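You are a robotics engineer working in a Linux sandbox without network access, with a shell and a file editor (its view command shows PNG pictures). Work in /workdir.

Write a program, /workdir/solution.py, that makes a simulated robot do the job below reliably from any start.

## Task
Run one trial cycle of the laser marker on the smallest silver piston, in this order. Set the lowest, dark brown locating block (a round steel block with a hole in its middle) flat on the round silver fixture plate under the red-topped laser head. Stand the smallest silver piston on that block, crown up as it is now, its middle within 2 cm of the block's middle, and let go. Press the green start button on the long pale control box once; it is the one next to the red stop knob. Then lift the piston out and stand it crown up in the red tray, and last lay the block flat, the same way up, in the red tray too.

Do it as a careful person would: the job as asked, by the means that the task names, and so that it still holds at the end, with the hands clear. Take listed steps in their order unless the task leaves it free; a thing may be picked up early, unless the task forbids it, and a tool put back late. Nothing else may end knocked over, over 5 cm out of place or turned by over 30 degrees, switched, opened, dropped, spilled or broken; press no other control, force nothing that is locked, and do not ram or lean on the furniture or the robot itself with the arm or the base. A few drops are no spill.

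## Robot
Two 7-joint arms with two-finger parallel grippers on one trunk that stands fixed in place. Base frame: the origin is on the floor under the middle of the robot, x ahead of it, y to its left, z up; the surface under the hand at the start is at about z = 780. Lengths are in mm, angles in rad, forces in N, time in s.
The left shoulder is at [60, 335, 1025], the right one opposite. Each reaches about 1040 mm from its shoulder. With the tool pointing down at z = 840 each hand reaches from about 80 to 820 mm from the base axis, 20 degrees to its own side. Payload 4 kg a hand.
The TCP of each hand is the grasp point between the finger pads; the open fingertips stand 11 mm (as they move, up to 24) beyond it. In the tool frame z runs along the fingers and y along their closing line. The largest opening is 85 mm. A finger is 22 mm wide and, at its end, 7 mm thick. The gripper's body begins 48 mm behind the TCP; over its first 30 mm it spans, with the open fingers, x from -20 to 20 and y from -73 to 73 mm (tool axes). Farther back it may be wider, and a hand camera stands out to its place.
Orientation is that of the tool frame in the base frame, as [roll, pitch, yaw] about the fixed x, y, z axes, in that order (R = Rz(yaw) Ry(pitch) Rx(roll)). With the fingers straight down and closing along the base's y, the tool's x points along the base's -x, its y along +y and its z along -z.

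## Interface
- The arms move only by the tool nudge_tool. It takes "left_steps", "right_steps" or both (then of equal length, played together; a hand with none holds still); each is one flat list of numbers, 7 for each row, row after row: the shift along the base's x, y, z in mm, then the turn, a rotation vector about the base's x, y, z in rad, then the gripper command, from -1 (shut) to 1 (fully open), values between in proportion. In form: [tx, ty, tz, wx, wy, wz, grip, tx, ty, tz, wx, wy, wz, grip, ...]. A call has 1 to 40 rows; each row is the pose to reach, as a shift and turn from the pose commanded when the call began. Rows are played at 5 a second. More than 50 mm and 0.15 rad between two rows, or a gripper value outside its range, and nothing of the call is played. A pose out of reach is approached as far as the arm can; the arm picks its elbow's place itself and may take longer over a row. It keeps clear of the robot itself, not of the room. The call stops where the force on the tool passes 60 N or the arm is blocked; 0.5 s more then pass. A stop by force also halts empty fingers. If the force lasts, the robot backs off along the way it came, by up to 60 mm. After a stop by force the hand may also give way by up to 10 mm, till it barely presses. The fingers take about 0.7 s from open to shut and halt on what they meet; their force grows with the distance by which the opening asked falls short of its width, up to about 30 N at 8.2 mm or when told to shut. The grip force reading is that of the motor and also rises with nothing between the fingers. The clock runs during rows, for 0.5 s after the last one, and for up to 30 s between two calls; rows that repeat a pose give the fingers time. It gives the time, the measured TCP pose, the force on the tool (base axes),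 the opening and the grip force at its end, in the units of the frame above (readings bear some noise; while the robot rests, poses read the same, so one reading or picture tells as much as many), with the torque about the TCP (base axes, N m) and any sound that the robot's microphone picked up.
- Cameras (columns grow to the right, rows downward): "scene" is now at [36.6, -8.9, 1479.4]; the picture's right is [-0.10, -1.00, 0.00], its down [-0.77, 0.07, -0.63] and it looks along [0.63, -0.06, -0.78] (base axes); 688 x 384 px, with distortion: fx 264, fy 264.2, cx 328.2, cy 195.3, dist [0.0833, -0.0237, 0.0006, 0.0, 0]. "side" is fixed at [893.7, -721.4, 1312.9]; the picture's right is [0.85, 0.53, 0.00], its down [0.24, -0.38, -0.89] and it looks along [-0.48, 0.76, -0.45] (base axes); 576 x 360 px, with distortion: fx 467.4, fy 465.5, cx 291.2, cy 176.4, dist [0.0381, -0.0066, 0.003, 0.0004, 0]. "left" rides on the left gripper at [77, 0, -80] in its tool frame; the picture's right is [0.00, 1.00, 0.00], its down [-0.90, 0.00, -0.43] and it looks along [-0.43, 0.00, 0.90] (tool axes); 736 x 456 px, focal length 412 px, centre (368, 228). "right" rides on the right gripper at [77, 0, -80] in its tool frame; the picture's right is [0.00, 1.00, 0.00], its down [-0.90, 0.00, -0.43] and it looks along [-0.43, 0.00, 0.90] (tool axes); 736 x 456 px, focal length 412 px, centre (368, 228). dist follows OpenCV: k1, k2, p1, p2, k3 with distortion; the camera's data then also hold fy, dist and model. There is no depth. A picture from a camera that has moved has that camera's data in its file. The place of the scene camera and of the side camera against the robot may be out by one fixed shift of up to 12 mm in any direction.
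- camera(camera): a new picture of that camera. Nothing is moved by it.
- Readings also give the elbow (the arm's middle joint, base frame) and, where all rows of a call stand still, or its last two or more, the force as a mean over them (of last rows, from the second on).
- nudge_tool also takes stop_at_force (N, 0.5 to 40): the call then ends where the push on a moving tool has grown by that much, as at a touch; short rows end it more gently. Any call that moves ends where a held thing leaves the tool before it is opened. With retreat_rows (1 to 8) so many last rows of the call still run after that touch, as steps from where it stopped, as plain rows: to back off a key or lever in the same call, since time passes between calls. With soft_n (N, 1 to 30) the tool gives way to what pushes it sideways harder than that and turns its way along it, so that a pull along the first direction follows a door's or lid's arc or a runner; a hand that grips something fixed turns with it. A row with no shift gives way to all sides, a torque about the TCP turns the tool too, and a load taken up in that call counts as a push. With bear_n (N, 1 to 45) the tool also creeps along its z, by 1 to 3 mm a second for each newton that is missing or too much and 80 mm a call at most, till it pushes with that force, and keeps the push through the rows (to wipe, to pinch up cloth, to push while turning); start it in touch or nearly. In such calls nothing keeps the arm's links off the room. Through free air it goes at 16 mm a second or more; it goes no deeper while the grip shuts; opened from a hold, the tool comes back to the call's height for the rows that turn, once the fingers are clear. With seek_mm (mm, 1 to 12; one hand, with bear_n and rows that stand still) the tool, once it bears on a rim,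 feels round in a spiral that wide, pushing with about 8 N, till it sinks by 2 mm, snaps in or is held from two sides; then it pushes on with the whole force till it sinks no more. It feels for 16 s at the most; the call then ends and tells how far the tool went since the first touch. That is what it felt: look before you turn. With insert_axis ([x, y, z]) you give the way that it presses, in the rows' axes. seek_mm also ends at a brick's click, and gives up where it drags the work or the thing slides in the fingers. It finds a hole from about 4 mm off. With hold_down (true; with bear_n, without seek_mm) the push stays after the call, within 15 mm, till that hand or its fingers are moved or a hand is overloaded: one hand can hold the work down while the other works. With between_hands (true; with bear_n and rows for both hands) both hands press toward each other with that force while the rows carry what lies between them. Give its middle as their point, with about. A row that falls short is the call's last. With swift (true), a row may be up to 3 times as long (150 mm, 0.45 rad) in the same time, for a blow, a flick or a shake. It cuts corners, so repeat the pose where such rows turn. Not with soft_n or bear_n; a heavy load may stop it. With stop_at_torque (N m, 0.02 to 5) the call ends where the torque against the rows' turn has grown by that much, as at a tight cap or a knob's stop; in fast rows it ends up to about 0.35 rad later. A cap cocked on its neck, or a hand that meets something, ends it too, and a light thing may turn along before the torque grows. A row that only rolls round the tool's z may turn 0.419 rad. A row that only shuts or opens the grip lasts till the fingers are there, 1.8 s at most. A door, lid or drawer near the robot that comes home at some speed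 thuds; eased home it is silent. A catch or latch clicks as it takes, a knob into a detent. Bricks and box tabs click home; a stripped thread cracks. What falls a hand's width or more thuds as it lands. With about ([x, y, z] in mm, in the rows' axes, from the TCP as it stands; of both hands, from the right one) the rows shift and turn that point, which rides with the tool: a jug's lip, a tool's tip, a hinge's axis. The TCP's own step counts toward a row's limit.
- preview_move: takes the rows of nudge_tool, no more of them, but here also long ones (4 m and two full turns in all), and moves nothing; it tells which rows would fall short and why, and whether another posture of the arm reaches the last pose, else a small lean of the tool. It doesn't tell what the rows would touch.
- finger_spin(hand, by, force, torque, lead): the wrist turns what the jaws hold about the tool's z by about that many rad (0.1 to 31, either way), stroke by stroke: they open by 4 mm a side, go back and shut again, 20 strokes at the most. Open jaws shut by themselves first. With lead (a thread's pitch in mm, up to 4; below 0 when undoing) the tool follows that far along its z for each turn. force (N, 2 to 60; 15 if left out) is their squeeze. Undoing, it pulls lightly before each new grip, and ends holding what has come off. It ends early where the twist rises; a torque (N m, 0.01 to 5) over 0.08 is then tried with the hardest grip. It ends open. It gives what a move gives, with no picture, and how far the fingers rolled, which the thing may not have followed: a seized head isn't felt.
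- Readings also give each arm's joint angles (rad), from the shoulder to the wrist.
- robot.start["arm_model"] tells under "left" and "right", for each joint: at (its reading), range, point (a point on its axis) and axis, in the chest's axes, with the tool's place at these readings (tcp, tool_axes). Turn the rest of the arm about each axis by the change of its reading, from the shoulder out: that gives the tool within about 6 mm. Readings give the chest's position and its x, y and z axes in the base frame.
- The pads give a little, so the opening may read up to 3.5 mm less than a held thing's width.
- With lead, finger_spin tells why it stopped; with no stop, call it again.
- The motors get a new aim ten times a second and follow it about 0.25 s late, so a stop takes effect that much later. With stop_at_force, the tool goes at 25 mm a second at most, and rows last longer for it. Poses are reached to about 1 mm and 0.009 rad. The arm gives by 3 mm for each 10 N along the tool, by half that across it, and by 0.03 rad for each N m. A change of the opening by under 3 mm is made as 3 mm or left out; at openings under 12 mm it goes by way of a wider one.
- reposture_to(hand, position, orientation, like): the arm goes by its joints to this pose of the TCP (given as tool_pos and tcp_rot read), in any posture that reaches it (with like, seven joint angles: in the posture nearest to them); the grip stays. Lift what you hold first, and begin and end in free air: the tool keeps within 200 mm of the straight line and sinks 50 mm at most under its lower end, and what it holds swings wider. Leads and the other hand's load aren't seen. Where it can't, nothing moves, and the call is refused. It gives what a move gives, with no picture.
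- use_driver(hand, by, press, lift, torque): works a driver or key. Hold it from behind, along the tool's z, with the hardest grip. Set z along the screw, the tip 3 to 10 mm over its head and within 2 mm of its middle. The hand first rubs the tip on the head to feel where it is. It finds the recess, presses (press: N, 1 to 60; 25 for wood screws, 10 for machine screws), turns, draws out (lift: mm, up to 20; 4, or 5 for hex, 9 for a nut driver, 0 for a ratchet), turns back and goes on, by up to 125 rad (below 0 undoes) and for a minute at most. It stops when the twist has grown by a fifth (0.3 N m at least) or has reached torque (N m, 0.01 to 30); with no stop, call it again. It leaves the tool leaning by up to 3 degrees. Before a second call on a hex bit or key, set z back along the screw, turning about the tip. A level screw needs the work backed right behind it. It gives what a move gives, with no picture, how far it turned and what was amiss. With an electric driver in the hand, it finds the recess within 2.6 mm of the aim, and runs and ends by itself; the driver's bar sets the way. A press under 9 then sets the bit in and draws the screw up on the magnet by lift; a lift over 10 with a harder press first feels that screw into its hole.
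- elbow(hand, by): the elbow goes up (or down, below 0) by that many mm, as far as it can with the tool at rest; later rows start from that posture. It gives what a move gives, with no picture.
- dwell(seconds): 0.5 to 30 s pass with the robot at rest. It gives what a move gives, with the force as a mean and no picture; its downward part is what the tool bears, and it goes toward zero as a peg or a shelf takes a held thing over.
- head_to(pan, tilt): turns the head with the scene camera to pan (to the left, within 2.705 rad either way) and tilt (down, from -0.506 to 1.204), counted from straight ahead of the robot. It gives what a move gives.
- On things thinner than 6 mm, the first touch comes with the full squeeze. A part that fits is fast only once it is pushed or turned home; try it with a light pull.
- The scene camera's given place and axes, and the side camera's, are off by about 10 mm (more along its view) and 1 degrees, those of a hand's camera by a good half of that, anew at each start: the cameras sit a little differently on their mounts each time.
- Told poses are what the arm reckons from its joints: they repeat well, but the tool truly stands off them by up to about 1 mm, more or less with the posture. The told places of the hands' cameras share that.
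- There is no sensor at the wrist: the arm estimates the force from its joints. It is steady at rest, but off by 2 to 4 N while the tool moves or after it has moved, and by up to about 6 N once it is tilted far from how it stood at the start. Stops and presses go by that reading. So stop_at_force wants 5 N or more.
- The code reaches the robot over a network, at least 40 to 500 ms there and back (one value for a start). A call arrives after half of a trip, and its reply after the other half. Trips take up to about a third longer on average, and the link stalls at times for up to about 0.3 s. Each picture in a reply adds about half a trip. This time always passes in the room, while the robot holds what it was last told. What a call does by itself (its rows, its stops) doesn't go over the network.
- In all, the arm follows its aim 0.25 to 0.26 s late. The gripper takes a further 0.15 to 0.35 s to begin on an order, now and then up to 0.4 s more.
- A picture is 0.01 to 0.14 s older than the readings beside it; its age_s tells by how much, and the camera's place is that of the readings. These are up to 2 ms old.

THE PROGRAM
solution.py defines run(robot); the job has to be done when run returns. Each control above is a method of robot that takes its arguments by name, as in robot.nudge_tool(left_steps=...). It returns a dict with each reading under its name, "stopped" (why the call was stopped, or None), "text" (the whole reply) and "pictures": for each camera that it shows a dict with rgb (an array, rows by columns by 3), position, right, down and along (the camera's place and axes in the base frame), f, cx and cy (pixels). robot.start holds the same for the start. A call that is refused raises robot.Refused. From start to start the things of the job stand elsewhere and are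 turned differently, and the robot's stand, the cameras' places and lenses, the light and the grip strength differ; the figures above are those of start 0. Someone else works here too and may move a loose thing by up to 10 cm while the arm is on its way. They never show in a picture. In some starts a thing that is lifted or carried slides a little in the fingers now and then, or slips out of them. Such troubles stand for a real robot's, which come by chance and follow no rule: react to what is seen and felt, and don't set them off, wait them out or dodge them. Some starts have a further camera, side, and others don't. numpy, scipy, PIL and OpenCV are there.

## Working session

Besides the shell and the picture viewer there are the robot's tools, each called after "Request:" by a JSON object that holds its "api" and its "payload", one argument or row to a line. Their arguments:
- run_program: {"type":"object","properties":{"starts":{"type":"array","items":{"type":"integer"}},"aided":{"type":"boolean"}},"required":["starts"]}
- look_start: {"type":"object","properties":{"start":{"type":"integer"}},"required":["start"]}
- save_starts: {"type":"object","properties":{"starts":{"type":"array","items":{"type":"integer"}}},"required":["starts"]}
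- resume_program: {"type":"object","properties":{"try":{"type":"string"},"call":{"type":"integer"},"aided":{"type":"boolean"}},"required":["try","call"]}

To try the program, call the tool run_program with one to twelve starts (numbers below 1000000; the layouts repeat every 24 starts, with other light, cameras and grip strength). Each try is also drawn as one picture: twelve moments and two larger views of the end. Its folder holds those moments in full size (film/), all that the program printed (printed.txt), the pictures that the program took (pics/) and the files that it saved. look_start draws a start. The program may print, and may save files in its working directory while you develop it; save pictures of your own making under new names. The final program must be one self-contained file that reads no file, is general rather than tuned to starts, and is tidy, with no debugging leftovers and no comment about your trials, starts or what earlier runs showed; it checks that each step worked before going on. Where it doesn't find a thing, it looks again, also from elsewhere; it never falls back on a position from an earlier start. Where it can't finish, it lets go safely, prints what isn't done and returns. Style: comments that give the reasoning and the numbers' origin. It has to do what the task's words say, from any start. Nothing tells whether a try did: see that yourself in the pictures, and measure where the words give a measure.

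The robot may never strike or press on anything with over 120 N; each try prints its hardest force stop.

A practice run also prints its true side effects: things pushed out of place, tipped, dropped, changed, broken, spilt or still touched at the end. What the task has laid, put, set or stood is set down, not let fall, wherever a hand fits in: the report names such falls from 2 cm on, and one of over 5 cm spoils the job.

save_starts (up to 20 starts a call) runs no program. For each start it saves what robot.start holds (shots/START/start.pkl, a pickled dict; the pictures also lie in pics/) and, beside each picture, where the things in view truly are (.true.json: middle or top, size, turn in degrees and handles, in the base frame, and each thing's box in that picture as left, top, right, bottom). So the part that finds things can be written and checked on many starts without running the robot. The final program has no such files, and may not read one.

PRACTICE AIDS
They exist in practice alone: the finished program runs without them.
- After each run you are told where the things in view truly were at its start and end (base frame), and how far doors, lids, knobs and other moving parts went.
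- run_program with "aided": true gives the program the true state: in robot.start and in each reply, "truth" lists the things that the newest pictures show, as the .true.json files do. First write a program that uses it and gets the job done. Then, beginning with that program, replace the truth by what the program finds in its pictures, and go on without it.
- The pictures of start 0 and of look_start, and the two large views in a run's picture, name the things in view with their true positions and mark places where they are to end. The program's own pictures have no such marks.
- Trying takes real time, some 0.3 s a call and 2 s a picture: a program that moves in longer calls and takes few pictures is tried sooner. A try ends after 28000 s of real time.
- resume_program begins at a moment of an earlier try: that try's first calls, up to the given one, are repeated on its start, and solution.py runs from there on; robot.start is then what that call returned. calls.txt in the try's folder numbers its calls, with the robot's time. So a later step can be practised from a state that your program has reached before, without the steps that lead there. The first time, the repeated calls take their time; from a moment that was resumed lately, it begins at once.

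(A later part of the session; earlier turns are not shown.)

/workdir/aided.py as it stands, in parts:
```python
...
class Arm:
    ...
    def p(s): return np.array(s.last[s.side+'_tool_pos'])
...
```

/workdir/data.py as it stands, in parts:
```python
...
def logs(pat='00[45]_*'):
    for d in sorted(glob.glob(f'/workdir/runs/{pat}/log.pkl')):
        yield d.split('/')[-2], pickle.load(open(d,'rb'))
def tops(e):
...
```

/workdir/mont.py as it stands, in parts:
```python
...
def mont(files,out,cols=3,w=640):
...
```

```bash
cd /workdir && ls && cat aided.py
```

```text
aided.py
data.py
geo.py
mont.py
pics
runs
shots
solution.py
start0
tab.py
vis.py
import numpy as np, pickle
from scipy.spatial.transform import Rotation as Ro
TILT=0.63; L6=309.5
LOG=[]
def lean(psi, tilt):
    z=np.array([np.sin(tilt)*np.cos(psi),np.sin(tilt)*np.sin(psi),-np.cos(tilt)])
    x=np.array([np.cos(tilt)*np.cos(psi),np.cos(tilt)*np.sin(psi),np.sin(tilt)])
    return np.c_[x,np.cross(z,x),z]
S=np.array([60,335,1025.])
def span(p,psi,tilt=TILT): return np.linalg.norm(np.asarray(p)-L6*lean(psi,tilt)[:,2]-S)
def bearing(p): return np.arctan2(p[1]-S[1],p[0]-S[0])
def reach_psi(p,psi,tilt):
    b=bearing(p); c=np.linspace(-2.6,1.0,145)+b
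    c=[a for a in np.r_[psi,c] if 285<span(p,a,tilt)<715 and (a<=b or span(p,b,tilt)>285)]
    return min(c,key=lambda a:abs(a-psi)) if c else b
def hand_pts(w):
    adv=np.sqrt(57.5**2-(w/2-5.7)**2)-44.2
    P=[]
    for s in (-1,1):
        for x in (-7,7):
            for z in (7,-8,-22): P.append((x,s*(w/2+4),z+adv,5))
        for x in (-14,0,14):
            P+= [(x,s*(w/2+25),-40+adv,6),(x,s*(w/2+11),-34+adv,6),(x,s*(w/4+46),-60,6),(x,s*66,-85,6)]
        P+=[(-57,s*12,-83,5),(-57,s*12,-110,5)]
    return np.array(P,float)
def clearance(p,psi,w,obs):
    H=hand_pts(w); Q=H[:,:3]@lean(psi,TILT).T+p
    best=99
    for o in obs:
        if o[0]=='disc': d=np.linalg.norm(Q[:,:2]-o[1][:2],axis=1)-o[2]
        else:
            c,s=np.cos(o[2]),np.sin(o[2]); q=np.abs((Q[:,:2]-o[1][:2])@np.array([[c,-s],[s,c]]))-[108,63]
            d=np.abs(np.linalg.norm(np.maximum(q,0),axis=1)+np.minimum(q.max(1),0))-3
        dz=Q[:,2]-o[3]
        best=min(best,(np.where((d>0)&(dz>0),np.hypot(d,dz),np.maximum(d,dz))-H[:,3]).min())
    return best
class Lost(Exception): pass
class Arm:
    def __init__(s,robot,side):
        s.r=robot; s.side=side; s.last=robot.start; s.grip=1
        s.psi=-np.pi if side=='left' else np.pi; s.tilt=0; s.held=False
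    @property
    def p(s): return np.array(s.last[s.side+'_tool_pos'])
    @property
    def R(s): return Ro.from_euler('xyz',s.last[s.side+'_tcp_rot']).as_matrix()
    def show(s,tag):
        l=s.last; h=s.side
        print(tag,'->',s.p,'F',l[h+'_wrist_force'],'w',l[h+'_width'],l[h+'_gripper_force'],'q',l[h+'_joint angles'],'t',l['t'],l['stopped'],[k+':'+str(l[k]) for k in l if 'sound' in k or 'hear' in k])
        ex=[x for x in l['text'].split('\n') if not x.startswith(('t:','left','right','chest','head'))]
        if ex: print('   TEXT',ex)
    def go(s,p,psi=None,tilt=None,step=30,plan=False,**kw):
        p=np.array(p,float); psi=s.psi if psi is None else psi; tilt=s.tilt if tilt is None else tilt
        p0=s.p
        fine=[]
        for k in np.linspace(0,1,200):
            q=p0+(p-p0)*k; t=s.tilt+(tilt-s.tilt)*k; a=s.psi+(psi-s.psi)*k
            if plan: a=reach_psi(q,a,t)
            fine.append([*q,a,t])
        fine=np.array(fine); d=np.diff(fine,axis=0)
        u=np.r_[0,np.cumsum(np.maximum(np.linalg.norm(d[:,:3],axis=1)/step,np.hypot(d[:,3],d[:,4])/0.11)+1e-9)]
        n=int(np.ceil(u[-1])); way=np.array([np.interp(np.linspace(0,u[-1],n+1)[1:],u,c) for c in fine.T]).T
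        while len(way):
            rows=[]
            for w in way[:40]: rows+=[*(w[:3]-s.p),*Ro.from_matrix(lean(*w[3:])@s.R.T).as_rotvec(),s.grip]
            way=way[40:]
            s.last=s.r.nudge_tool(**{s.side+'_steps':[float(v) for v in rows]},**kw)
            if s.last['stopped']: break
        x=s.R[:,0]; a=np.arctan2(x[1],x[0]); 
        s.psi,s.tilt=(fine[-1,3],tilt)
        if s.last['stopped']:
            m=fine[np.argmin(np.linalg.norm(fine[:,:3]-s.p,axis=1)),3]; s.psi=m+(a-m+np.pi)%(2*np.pi)-np.pi
        s.show(f'go {np.round(p)} {psi:.2f} '+('MISS ' if np.linalg.norm(s.p-p)>4 and not s.last['stopped'] else ''))
        if s.held and (s.last[s.side+'_width']<45 or (s.last['stopped'] and 'force' not in s.last['stopped'])):
            raise Lost()
    def jaws(s,g):
        s.grip=g
        s.last=s.r.nudge_tool(**{s.side+'_steps':[0,0,0,0,0,0,g]*2}); s.show('jaws')

BL='low dark locating block'; PI='small silver piston'; TR='red reject tray'
def run(robot):
    T={t['name']:t for t in robot.start['truth']}
    A=Arm(robot,'left'); Rr=Arm(robot,'right')
    def look(cam='left',tag=''):
        r=robot.camera(camera=cam)
        for t in r['truth']:
            if t['name'] in (BL,PI,TR):
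                o=T[t['name']]
                if np.linalg.norm(np.subtract(t['centre'],o['centre']))>1.5 or t['tilt']: print('   SEEN',tag,t['name'],o['centre'],'->',t['centre'],'tilt',t['tilt'],'yaw',o['yaw'],t['yaw'], 'rel',np.round(np.array(t['centre'])-A.p,1))
            T[t['name']]=t
        LOG.append(dict(cam=cam,tag=tag,pic=r['pictures'][cam],truth=r['truth'],p=A.p,R=A.R,held=A.held,w=A.last['left_width']))
    def obstacles(skip):
        o=[]
        for n,r in ((BL,36),(PI,28)):
            if n!=skip: o.append(('disc',np.array(T[n]['centre']),r,T[n]['foot_top_z'][1]))
        o.append(('tray',np.array(T[TR]['centre']),np.radians(T[TR]['yaw']),825))
        return o
    def best_psi(p,w,obs):
        b=bearing(p); c=[a for a in b+np.arange(-2.4,0.9,0.05) if 295<span(p,a)<712 and (a<=b or span(p,b)>300)] or [b]
        sc=[min(clearance(p,a,w,obs),15)-3*abs(a-b) for a in c]
        return c[int(np.argmax(sc))],max(sc)
    GH={BL:25,PI:30}; W={BL:72,PI:56}
    F=np.array(T['marking fixture']['top'])+[0,0,6]
    def pick(n):
        for k in range(5):
            c=np.array(T[n]['centre'],float); g=np.r_[c[:2],T[n]['foot_top_z'][0]+GH[n]]
            if c[0]>F[0]-100:
                A.go([F[0]-130,F[1],930],0,TILT,plan=True); look(tag='fix '+n)
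                c=np.array(T[n]['centre'],float); g=np.r_[c[:2],T[n]['foot_top_z'][0]+GH[n]]
                A.go([g[0]-80,g[1],862]); A.go([g[0],g[1],862],step=15,stop_at_force=12); look(tag='over '+n)
            else:
                a,sc=best_psi(g,85,obstacles(n)); print('pick',n,g,a,sc)
                A.go([*g[:2],930],a,TILT,plan=True); look(tag='hover '+n); look('scene')
                if np.linalg.norm(np.array(T[n]['centre'])-c)>3: continue
                A.go([*g[:2],g[2]+45],step=20); look(tag='low '+n)
                if np.linalg.norm(np.array(T[n]['centre'])-c)>3: A.go([*g[:2],930]); continue
            A.go(g,step=8,stop_at_force=10)
            A.jaws(-1); look(tag='gripped '+n)
            if abs(A.last['left_width']-W[n])<5: A.held=True; return g
            A.jaws(1); A.go([*g[:2],862]); look('scene')
        raise RuntimeError
    def setdown(n,xy,z):
        A.go([*xy,z+GH[n]+10],step=8,stop_at_force=8); look(tag='above '+n)
        A.go([*xy,z+GH[n]-8],step=1.5,stop_at_force=7); look(tag='down '+n)
        A.held=False; A.jaws(1); look(tag='let go '+n)
    def to_fixture(n,z):
        g=pick(n)
        A.go([*g[:2],g[2]+20],step=10); look(tag='lifted '+n)
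        A.go([*g[:2],838+GH[n]],step=15); look(tag='lifted more '+n)
        A.go([F[0]-200,F[1],838+GH[n]],0,plan=True); look(tag='carry '+n)
        A.go([F[0]-110,F[1],862],0); look(tag='carry2 '+n)
        A.go([F[0],F[1],862],0,step=15); setdown(n,F[:2],z)
        A.go([F[0],F[1],862],step=10); A.go([F[0]-80,F[1],865],step=15); A.go([F[0]-130,F[1],930]); look(tag='placed '+n)
    def to_tray(n,side):
        g=pick(n)
        A.go([*g[:2],862],step=10); look(tag='lifted '+n)
        if g[0]>F[0]-100: A.go([F[0]-120,F[1],862],step=15); A.go([F[0]-220,F[1]-50,838+GH[n]]); look(tag='carry '+n)
        for k in range(3):
            c=np.array(T[TR]['centre'],float); y=np.radians(T[TR]['yaw']); u=np.array([np.cos(y),np.sin(y)])
            if u@(c[:2]-S[:2])<0: u=-u
            xy=c[:2]+u*side
            a,sc=best_psi(np.r_[xy,784+GH[n]],85,obstacles(n)); print('tray',n,xy,a,sc)
            A.go([*xy,838+GH[n]],a,plan=True); look(tag='over tray '+n); look('scene')
            if np.linalg.norm(np.array(T[TR]['centre'])-c)<3: break
        setdown(n,xy,784)
        A.go([*xy,950],step=15); look(tag='in tray '+n)
    def retry(f,n,*a):
        for k in range(4):
            try: return f(n,*a)
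            except Lost:
                print('LOST',n); A.held=False; look(tag='lost'); look('scene'); A.jaws(1)
                if A.p[0]>F[0]-130: A.go([F[0]-130,A.p[1],max(A.p[2],862)])
                A.go([*A.p[:2],950]); look(tag='after lost'); look('scene')
    try:
        Rr.go([330,-680,1200],np.pi*0.85)
        robot.head_to(pan=0.0,tilt=1.0); look('scene','survey')
        A.go([430,200,1080],-1.5,0.3,plan=True); look(tag='survey')
        A.go([400,-150,1050],-1.0,0.5,plan=True); look(tag='survey')
        A.go([F[0]-130,F[1],930],0,TILT,plan=True); look(tag='plate')
        retry(to_fixture,BL,787); retry(to_fixture,PI,821)
        G=np.array(T['green start button']['handles'][0]); b=bearing(G)
        A.go([*G[:2],930],b,plan=True); look(tag='button'); look('scene')
        A.jaws(-1); xy=G[:2]-4.8*np.array([np.cos(b),np.sin(b)])
        A.go([*xy,864],step=15)
        rows=[]
        for k in range(1,21): rows+=[0,0,-1.0*k,0,0,0,-1]
        for k in (-10,0,10): rows+=[0,0,k,0,0,0,-1]
        A.last=robot.nudge_tool(left_steps=rows,stop_at_force=10,retreat_rows=3); A.show('press')
        A.go([*xy,930],step=15); A.jaws(1); look(tag='pressed')
        A.go([420,-50,950],plan=True)
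        A.go([420,200,1000],-1.2,plan=True); robot.head_to(pan=0.0,tilt=0.6); look('scene','monitor'); robot.head_to(pan=0.0,tilt=1.0)
        retry(to_tray,PI,50); retry(to_tray,BL,-45)
        look('scene','end')
    finally:
        pickle.dump(LOG,open('log.pkl','wb'))
```

```bash
cd /workdir && cat vis.py data.py geo.py mont.py; ls runs; ls runs/005_start1; ls shots/0 shots/0/pics
```

```text
import numpy as np, cv2
from scipy.spatial.transform import Rotation
from scipy.signal import fftconvolve

class View:
    def __init__(self, pic, mount=np.zeros(6)):
        axes=np.array([pic['right'],pic['down'],pic['along']],float)
        self.place=np.array(pic['position'],float)+mount[:3]@axes
        self.axes=Rotation.from_rotvec(mount[3:]).as_matrix().T@axes
        self.f,self.c=pic['f'],np.array([pic['cx'],pic['cy']])
        self.rgb=pic['rgb'].astype(np.float32)
    def pixels(self,P):
        q=(P-self.place)@self.axes.T
        return q[...,:2]/np.maximum(q[...,2:],1e-3)*self.f+self.c
    def on_plane(self,uv,z):
        ray=np.c_[(np.asarray(uv)-self.c)/self.f,np.ones(len(uv))]@self.axes
        return self.place+ray*((z-self.place[2])/np.minimum(ray[:,2:],-0.3))
    def sample(self,xy,z,blur=0):
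        uv=self.pixels(np.dstack([xy,np.full(xy.shape[:2],z)])).astype(np.float32)
        img=cv2.GaussianBlur(self.rgb,(0,0),blur) if blur>0.3 else self.rgb
        h,w=img.shape[:2]
        seen=(uv[...,0]>1)&(uv[...,0]<w-2)&(uv[...,1]>1)&(uv[...,1]<h-2)
        return cv2.remap(img,uv[...,0],uv[...,1],cv2.INTER_LINEAR,borderMode=cv2.BORDER_REPLICATE),seen

ANG=np.linspace(0,2*np.pi,96,endpoint=False); DIRS=np.c_[np.cos(ANG),np.sin(ANG)]
def fit_circle(view,c,r,z):
    c=np.array(c[:2],float)
    for win in (4.0,2.0,1.2):
        rr=r+np.arange(-win,win+.01,0.2)
        col,seen=view.sample(c+rr[None,:,None]*DIRS[:,None,:],z,0.7)
        g=np.linalg.norm(np.gradient(np.sqrt(col),axis=1),axis=2)
        k=g.argmax(1); ok=seen.all(1)&(k>0)&(k<len(rr)-1)
        if ok.sum()<24: return None
        A=np.c_[DIRS,np.ones(96)][ok]; d=rr[k][ok]-r; s=np.zeros(3)
        for scale in (3,2,1,1,.5,.5,.4,.4):
            w=1/(1+((d-A@s)/scale)**2)
            s=np.linalg.lstsq(A*w[:,None],d*w,rcond=None)[0]
        c+=s[:2]; r+=s[2]
    return c,r,(np.abs(d-A@s)<0.6).sum()/96
import pickle, glob, numpy as np, cv2
BL='low dark locating block'; PI='small silver piston'; TR='red reject tray'
def logs(pat='00[45]_*'):
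    for d in sorted(glob.glob(f'/workdir/runs/{pat}/log.pkl')):
        yield d.split('/')[-2], pickle.load(open(d,'rb'))
def tops(e):
    o={}
    for t in e['truth']:
        n=t['name']
        if n in (BL,PI): o['block' if n==BL else 'piston']=np.array(t['centre'])+[0,0,17 if n==BL else 24]
        if n=='marking fixture': o['plate']=np.array(t['top'])+[0,0,6]
        if n=='green start button': o['button']=np.array(t['handles'][0])
        if n==TR: o['tray']=np.array([*t['centre'][:2],825,np.radians(t['yaw'])])
    return o
import pickle, json, glob, cv2, numpy as np
def load(i):
    s=pickle.load(open(f'/workdir/shots/{i}/start.pkl','rb'))
    T={}
    for f in glob.glob(f'/workdir/shots/{i}/pics/*.true.json'):
        for t in json.load(open(f))['things']: T[t['name']]=t
    return s,T
def proj(p,P):
    P=np.atleast_2d(np.asarray(P,float))-np.asarray(p['position'])
    z=P@np.asarray(p['along']); x=P@np.asarray(p['right'])/z; y=P@np.asarray(p['down'])/z
    if p.get('dist') is not None:
        k1,k2,p1,p2,k3=p['dist']; r2=x*x+y*y; g=1+k1*r2+k2*r2*r2+k3*r2**3
        x,y=x*g+2*p1*x*y+p2*(r2+2*x*x), y*g+p1*(r2+2*y*y)+2*p2*x*y
    return np.c_[p['cx']+p['f']*x,p['cy']+p.get('fy',p['f'])*y]
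def ray(p,uv):
    K=np.array([[p['f'],0,p['cx']],[0,p.get('fy',p['f']),p['cy']],[0,0,1]])
    d=np.asarray(p.get('dist') if p.get('dist') is not None else np.zeros(5),float)
    x,y=cv2.undistortPoints(np.array([[uv]],float),K,d)[0,0]
    r=np.asarray(p['along'])+x*np.asarray(p['right'])+y*np.asarray(p['down'])
    return r/np.linalg.norm(r)
import sys, cv2, numpy as np, os
def mont(files,out,cols=3,w=640):
    ims=[]
    for f in files:
        im=cv2.imread(f) if isinstance(f,str) else f
        im=cv2.resize(im,(w,int(w*456/736)),interpolation=cv2.INTER_AREA if im.shape[1]>w else cv2.INTER_CUBIC)
        if isinstance(f,str): cv2.putText(im,'/'.join([f.split('/')[-3][-12:],os.path.basename(f)[:-4]]) if f.count('/')>=2 else f,(5,16),0,0.5,(0,255,255),1)
        ims.append(im)
    while len(ims)%cols: ims.append(np.zeros_like(ims[0]))
    cv2.imwrite(out,np.vstack([np.hstack(ims[i:i+cols]) for i in range(0,len(ims),cols)]))
if __name__=='__main__':
    mont(sys.argv[3:],'/workdir/pics/a.png',int(sys.argv[1]),int(sys.argv[2]))
003_start0
004_start0
004_start21
005_start1
005_start10
005_start11
005_start12
005_start2
005_start3
005_start4
005_start5
005_start6
005_start7
005_start8
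005_start9
calls.txt
film
film.png
log.pkl
pics
printed.txt
solution.py
shots/0:
pics
start.pkl

shots/0/pics:
000_left.json
000_left.png
000_left.true.json
000_right.json
000_right.png
000_right.true.json
000_scene.json
000_scene.png
000_scene.true.json
000_side.json
000_side.png
000_side.true.json
```

View /workdir/start0/pics/000_scene.png

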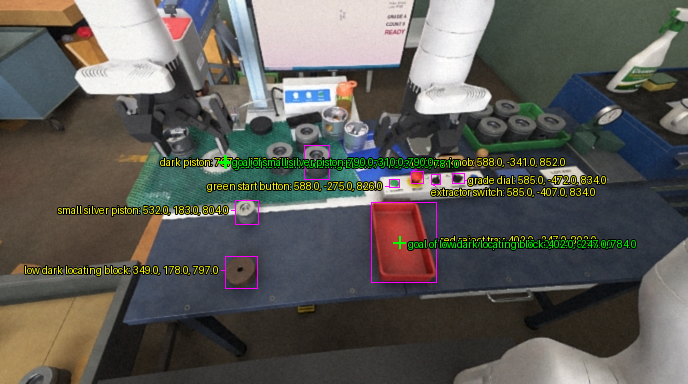

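```bash
cd /workdir && python3 -c "
from data import *
from mont import mont
for n,L in logs('005_start3'):
    print([ (i,e['cam'],e['tag'][:14]) for i,e in enumerate(L)])
    ims=[]
    for i,e in enumerate(L):
        if e['tag'].startswith(('survey','plate','hover','button','over tray','placed','fix','in tray','end')) and (e['cam']=='left' or e['tag'] in('survey','end')):
            im=e['pic']['rgb'][...,::-1].copy(); cv2.putText(im,f'{i} '+e['tag'],(5,20),0,0.7,(0,255,255),2); ims.append(im)
    mont(ims,'pics/a.png',4,480)
    print({k:v for k,v in L[0]['pic'].items() if k!='rgb'})
    print({k:v for k,v in L[1]['pic'].items() if k!='rgb'})
"; cat runs/005_start3/calls.txt | head -20
```

```text
[(0, 'scene', 'survey'), (1, 'left', 'survey'), (2, 'left', 'survey'), (3, 'left', 'plate'), (4, 'left', 'hover low dark'), (5, 'scene', ''), (6, 'left', 'low low dark l'), (7, 'left', 'gripped low da'), (8, 'left', 'lifted low dar'), (9, 'left', 'lifted more lo'), (10, 'left', 'carry low dark'), (11, 'left', 'carry2 low dar'), (12, 'left', 'above low dark'), (13, 'left', 'down low dark '), (14, 'left', 'let go low dar'), (15, 'left', 'placed low dar'), (16, 'left', 'hover small si'), (17, 'scene', ''), (18, 'left', 'low small silv'), (19, 'left', 'gripped small '), (20, 'left', 'lifted small s'), (21, 'left', 'lifted more sm'), (22, 'left', 'carry small si'), (23, 'left', 'carry2 small s'), (24, 'left', 'above small si'), (25, 'left', 'down small sil'), (26, 'left', 'let go small s'), (27, 'left', 'placed small s'), (28, 'left', 'button'), (29, 'scene', ''), (30, 'left', 'pressed'), (31, 'scene', 'monitor'), (32, 'left', 'fix small silv'), (33, 'left', 'over small sil'), (34, 'left', 'gripped small '), (35, 'left', 'lifted small s'), (36, 'left', 'carry small si'), (37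, 'left', 'over tray smal'), (38, 'scene', ''), (39, 'left', 'above small si'), (40, 'left', 'down small sil'), (41, 'left', 'let go small s'), (42, 'left', 'in tray small '), (43, 'left', 'fix low dark l'), (44, 'left', 'over low dark '), (45, 'left', 'gripped low da'), (46, 'left', 'lost'), (47, 'scene', ''), (48, 'left', 'after lost'), (49, 'scene', ''), (50, 'left', 'fix low dark l'), (51, 'left', 'over low dark '), (52, 'left', 'gripped low da'), (53, 'left', 'lifted low dar'), (54, 'left', 'carry low dark'), (55, 'left', 'over tray low '), (56, 'scene', ''), (57, 'left', 'above low dark'), (58, 'left', 'down low dark '), (59, 'left', 'let go low dar'), (60, 'left', 'in tray low da'), (61, 'scene', 'end')]
{'position': array([2.8300e+01, 1.0000e-01, 1.4698e+03]), 'right': array([ 9.e-04, -1.e+00,  0.e+00]), 'down': array([-8.412e-01, -7.000e-04, -5.408e-01]), 'along': array([ 5.408e-01,  5.000e-04, -8.412e-01]), 'f': 260.4, 'cx': 328.2, 'cy': 195.3, 'fy': 260.6, 'dist': array([ 0.0833, -0.0237,  0.0006,  0.    ,  0.    ]), 'model': 'radial', 'age_s': 0.035}
{'position': array([ 433.7,  151.4, 1180.3]), 'right': array([-0.9974, -0.0721,  0.0015]), 'down': array([-0.0712,  0.9874,  0.1412]), 'along': array([-0.0117,  0.1407, -0.99  ]), 'f': 412.5, 'cx': 368.0, 'cy': 228.0, 'age_s': 0.039}
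1 4.3 s nudge_tool
2 5.5 s head_to
3 5.6 s camera
4 10.8 s nudge_tool
5 10.9 s camera
6 15.3 s nudge_tool
7 15.3 s camera
8 20.6 s nudge_tool
9 20.7 s camera
10 27.0 s nudge_tool
11 27.1 s camera
12 27.2 s camera
13 28.8 s nudge_tool
14 28.9 s camera
15 31.3 s nudge_tool
16 33.4 s nudge_tool
17 33.5 s camera
18 34.5 s nudge_tool
19 34.6 s camera
20 36.0 s nudge_tool
```

View /workdir/pics/a.png

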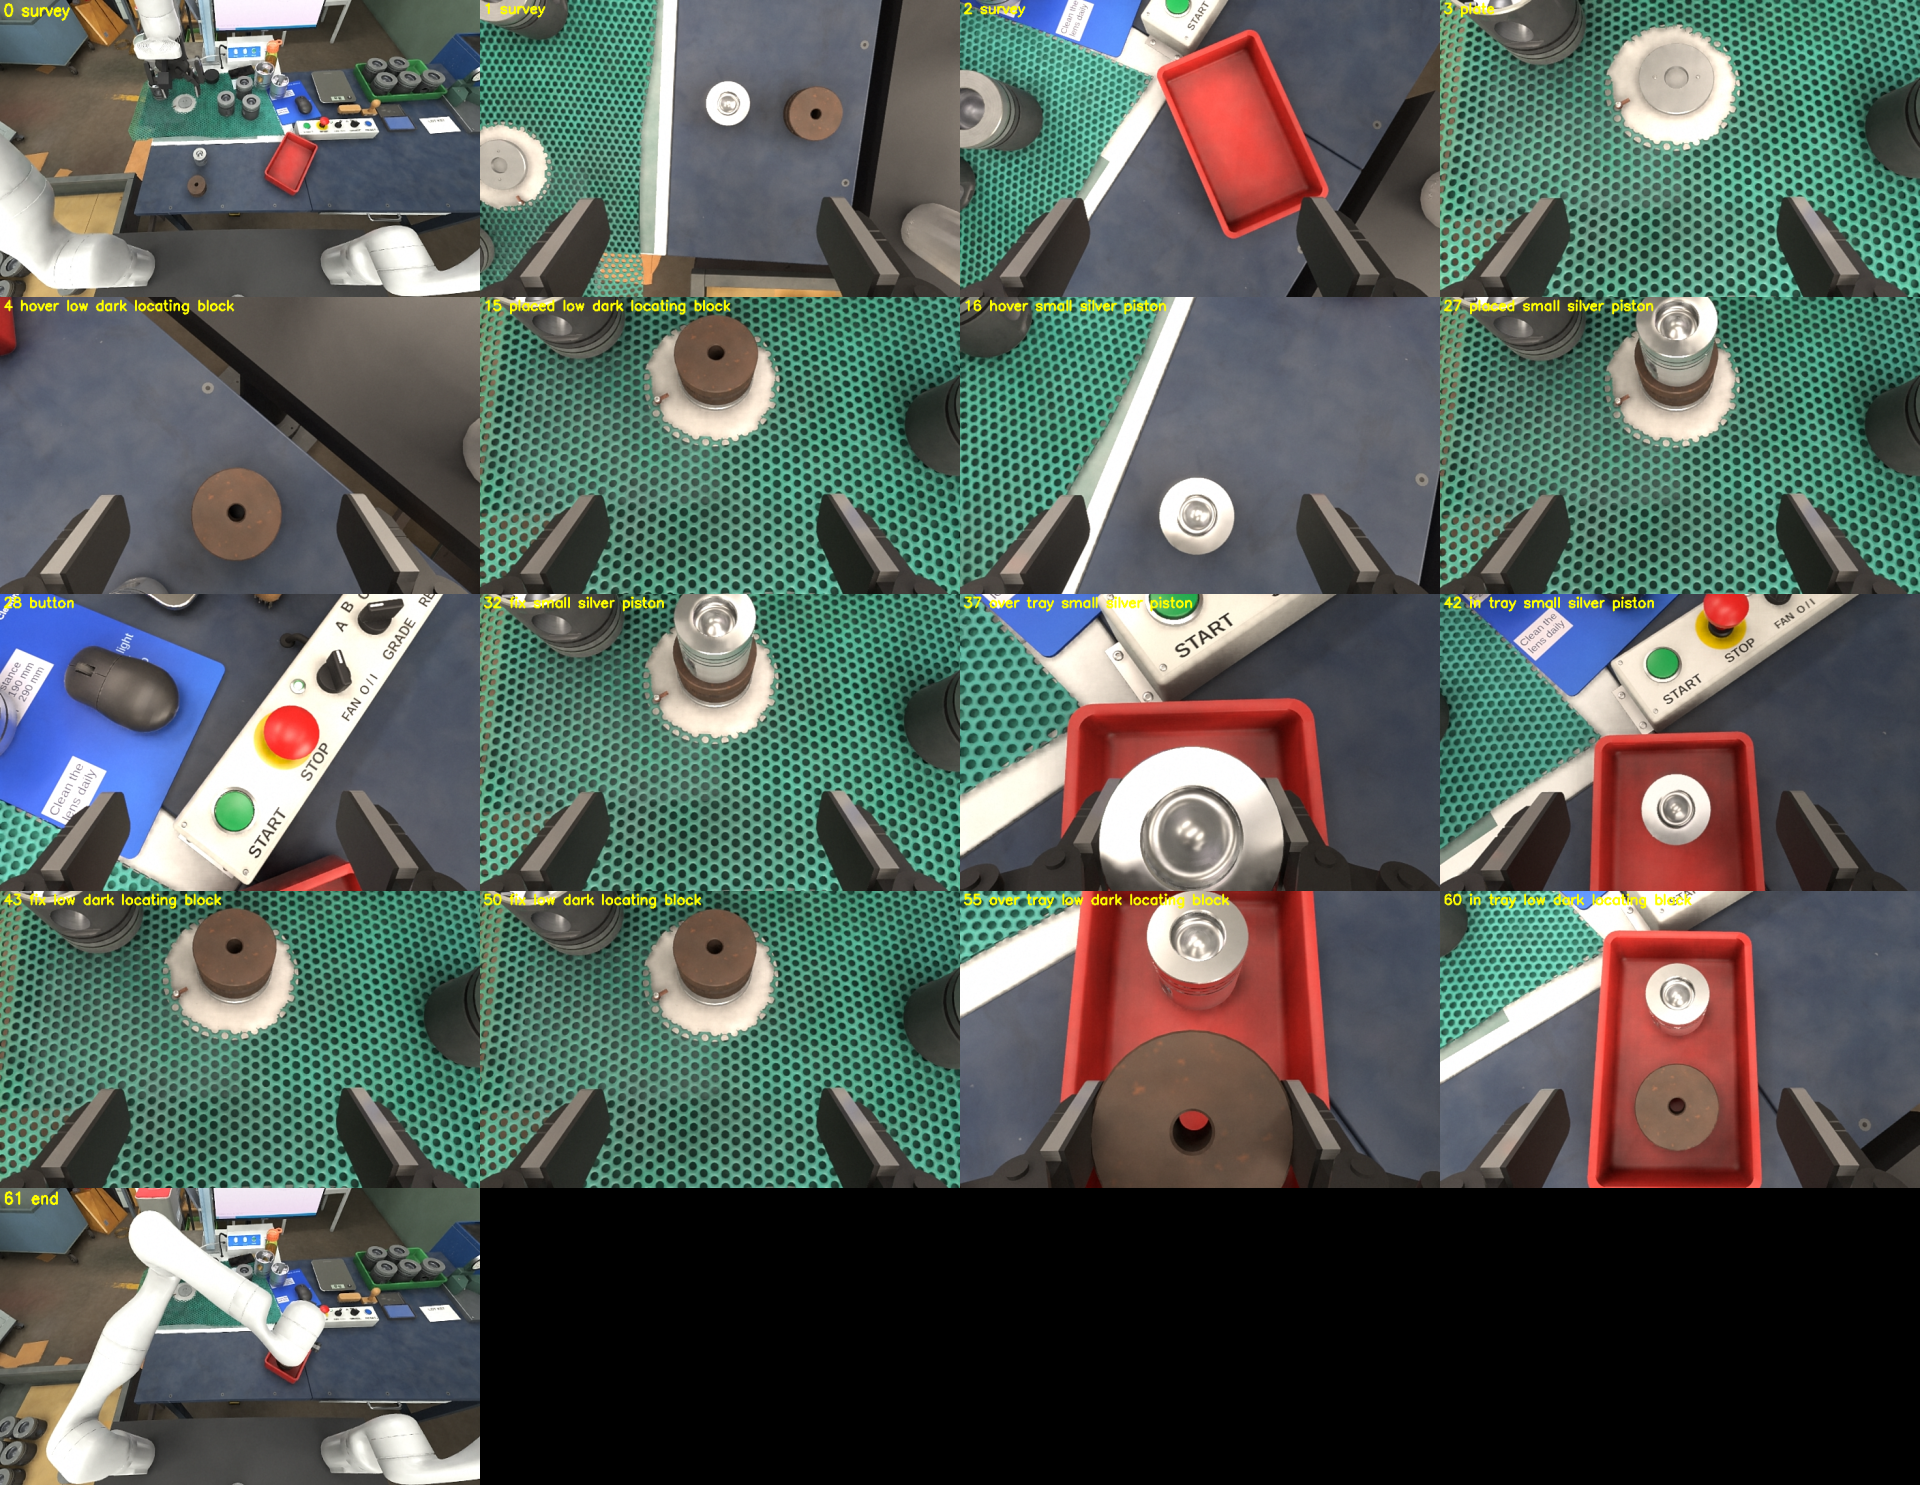

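```bash
cd /workdir && cat > per.py <<'EOF'
import cv2
import numpy as np
from dataclasses import dataclass
from scipy.optimize import least_squares
from scipy.signal import fftconvolve
from scipy.spatial.transform import Rotation

@dataclass(frozen=True)
class Disc:
    name: str
    radius: float
    inner: float
    height: float = 0.0
    grip: float = 0.0
BLOCK = Disc('block', 36.0, 7.0, 34.0, 25.0)
PISTON = Disc('piston', 28.1, 16.5, 48.0, 30.0)
PLATE = Disc('plate', 37.3, 11.0)
BUTTON = Disc('button', 15.0, 0.0)

class View:
    def __init__(self, picture, mount):
        self.picture = picture
        axes = np.array([picture['right'], picture['down'], picture['along']], float)
        self.place = np.array(picture['position'], float) + mount[:3] @ axes
        self.axes = Rotation.from_rotvec(mount[3:]).as_matrix().T @ axes
        self.f, self.centre = picture['f'], np.array([picture['cx'], picture['cy']])
        self.rgb = picture['rgb'].astype(np.float32)
    def pixels(self, points):
        q = (points - self.place) @ self.axes.T
        return q[..., :2] / np.maximum(q[..., 2:], 1e-3) * self.f + self.centre
    def on_plane(self, uv, z):
        rays = np.c_[(np.asarray(uv) - self.centre) / self.f, np.ones(len(uv))] @ self.axes
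        return (self.place + rays * (z - self.place[2]) / np.minimum(rays[:, 2:], -0.3))[:, :2]
    def sample(self, xy, z, blur=0.7):
        uv = self.pixels(np.dstack([xy, np.full(xy.shape[:2], z)])).astype(np.float32)
        h, w = self.rgb.shape[:2]
        seen = ((uv > 1) & (uv < (w - 2, h - 2))).all(axis=2)
        image = cv2.GaussianBlur(self.rgb, (0, 0), blur)
        return cv2.remap(image, uv, None, cv2.INTER_LINEAR, borderMode=cv2.BORDER_REPLICATE), seen
    def plan(self, z, cell):
        h, w = self.rgb.shape[:2]
        corners = self.on_plane([(0, 0), (w, 0), (0, h), (w, h)], z)
        xs, ys = (np.arange(lo, hi, cell) for lo, hi in zip(corners.min(0), corners.max(0)))
        grid = np.dstack(np.meshgrid(xs, ys))
        blur = max(0.7, 0.5 * cell * self.f / (self.place[2] - z))
        return (grid, *self.sample(grid, z, blur))

ANGLES = np.linspace(0, 2 * np.pi, 96, endpoint=False)
SPOKES = np.c_[np.cos(ANGLES), np.sin(ANGLES)]
def fit_circle(view, centre, radius, z, windows=(4.0, 2.0, 1.2)):
    centre = np.array(centre, float)
    for window in windows:
        radii = radius + np.arange(-window, window + 0.01, 0.2)
        colour, seen = view.sample(centre + radii[None, :, None] * SPOKES[:, None, :], z)
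        edge = np.linalg.norm(np.gradient(np.sqrt(colour), axis=1), axis=2).argmax(axis=1)
        seen = seen.all(axis=1)
        used = seen & (edge > 0) & (edge < len(radii) - 1)
        if used.sum() < 24:
            return centre, radius, 0.0
        terms = np.c_[SPOKES, np.ones(len(SPOKES))][used]
        offsets, change = radii[edge][used] - radius, np.zeros(3)
        for scale in (3, 2, 1, 1, 0.5, 0.5, 0.4, 0.4):
            weight = 1 / (1 + ((offsets - terms @ change) / scale) ** 2)
            change = np.linalg.lstsq(terms * weight[:, None], offsets * weight, rcond=None)[0]
        centre, radius = centre + change[:2], radius + change[2]
    return centre, radius, (np.abs(offsets - terms @ change) < 0.6).sum() / max(seen.sum(), 60)

def round_shapes(view, radius, z, spread=0.16):
    cell = radius / 20
    grid, colour, seen = view.plan(z, cell)
    root = np.sqrt(colour)
    slope = cv2.Sobel(root, -1, 1, 0) + 1j * cv2.Sobel(root, -1, 0, 1)
    edge = (slope ** 2).sum(axis=2) / ((np.abs(slope) ** 2).sum(axis=2) + 4.0) * seen
    k = np.arange(-30, 31)
    offset = k[None, :] + 1j * k[:, None]
    sizes = 20 * (1 + np.arange(-spread, spread + 0.001, 0.04))
    scores = []
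    for size in sizes:
        ring = np.exp(-((np.abs(offset) - size) / 0.8) ** 2)
        ring /= ring.sum()
        match = fftconvolve(edge, ring * np.exp(-2j * np.angle(offset)), 'same').real
        scores.append(match / np.maximum(fftconvolve(seen, ring, 'same'), 0.65))
    score, best = np.max(scores, axis=0).astype(np.float32), np.argmax(scores, axis=0)
    peaks = np.argwhere((score >= cv2.dilate(score, np.ones((7, 7)))) & (score > 0.3))
    peaks = sorted(map(tuple, peaks), key=lambda p: -score[p])[:12]
    return [(grid[p], sizes[best[p]] * cell, score[p]) for p in peaks]

def band(view, centre, z, inner, outer):
    colour, seen = view.sample(centre + np.linspace(inner, outer, 6)[None, :, None] * SPOKES[:, None, :], z)
    return colour[seen] if seen.any() else np.zeros((1, 3))
EOF
cat > mounts.py <<'EOF'
# per-run camera mount from truth, for offline tests
from per import *
from data import *
K={'block':BLOCK,'piston':PISTON,'plate':PLATE,'button':BUTTON}
def resid(m,obs):
    r=[]
    for pic,uv,P,R in obs:
        xy=View(pic,m).on_plane(uv,P[2]); c=xy.mean(0)
        r+=[*(c-P[:2]),np.linalg.norm(xy-c,axis=1).mean()-R]
    return np.r_[r,m[:3]/20,m[3:]/0.03]
M={}
for n,L in logs():
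    obs=[]
    for e in L:
        if e['cam']!='left' or e['held']: continue
        t=e['tag']; T=tops(e)
        ks=['plate'] if t=='plate' else ['button'] if t=='button' else ['block'] if t.startswith(('hover low','low low','in tray low')) else ['piston'] if t.startswith(('hover small','low small','in tray small')) else ['block','piston'] if t=='survey' else []
        v=View(e['pic'],np.zeros(6))
        for k in ks:
            if k not in T: continue
            C=[c for c in round_shapes(v,K[k].radius,T[k][2]) if np.linalg.norm(c[0]-T[k][:2])<22]
            if not C: continue
            c,r,s=fit_circle(v,C[0][0],C[0][1],T[k][2])
            if s>0.55:
                uv=v.pixels(np.c_[c+r*SPOKES[::8],np.full(12,T[k][2])]); p=dict(e['pic']); p['rgb']=p['rgb'][:2,:2]
                obs.append((p,uv,T[k],K[k].radius))
    s=least_squares(resid,np.zeros(6),args=(obs,),loss='soft_l1',x_scale=[1,1,1,.003,.003,.003])
    M[n]=s.x; print(n,len(obs),np.round(s.x[:3],1),np.round(np.degrees(s.x[3:]),2),'rms',np.sqrt((s.fun[:-6]**2).mean()).round(2),np.abs(s.fun[:-6]).max().round(1))
pickle.dump(M,open('mounts.pkl','wb'))
EOF
time python3 mounts.py; nproc
```

```text
004_start0 12 [-1.8  0.5  3.1] [-0.79  0.26  0.3 ] rms 0.36 0.6
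004_start21 10 [-8.  -7.7  6.1] [-1.68  0.54 -1.26] rms 2.47 9.3
005_start1 7 [-1.3 -1.  -3.2] [ 0.23 -0.19 -0.19] rms 0.91 2.0
005_start10 10 [0.4 0.1 2.8] [ 0.19 -0.3  -0.73] rms 0.37 1.0
005_start11 16 [  3.8  -6.2 -15.4] [-0.46 -0.86 -0.41] rms 0.43 1.0
005_start12 10 [-1.5  4.3 -9.8] [-0.08 -0.09  0.06] rms 0.52 1.5
005_start2 11 [-2.  -2.9 11.9] [-0.58  0.23 -0.11] rms 0.27 0.8
005_start3 10 [2.4 2.2 6. ] [-0.32  0.5  -0.05] rms 0.56 1.8
005_start4 10 [ 3.9  3.1 13.3] [-0.53  0.16 -0.18] rms 0.43 1.0
005_start5 10 [-3.  -1.4 -3.6] [-0.18 -0.55 -0.03] rms 0.31 0.7
005_start6 9 [-0.7 -0.4 -3. ] [-0.68  0.32  0.04] rms 0.37 1.0
005_start7 11 [ 1.6  0.1 -5. ] [-0.04 -0.2   0.26] rms 1.96 10.4
005_start8 10 [ 2.1 -2.9 -9.6] [-0.43 -0.42 -0.49] rms 0.69 2.4
005_start9 10 [-0.8  3.5  3.5] [-0.07 -0.18 -0.23] rms 0.19 0.6
2
real	0m21.134s
user	0m19.754s
sys	0m0.983s
```

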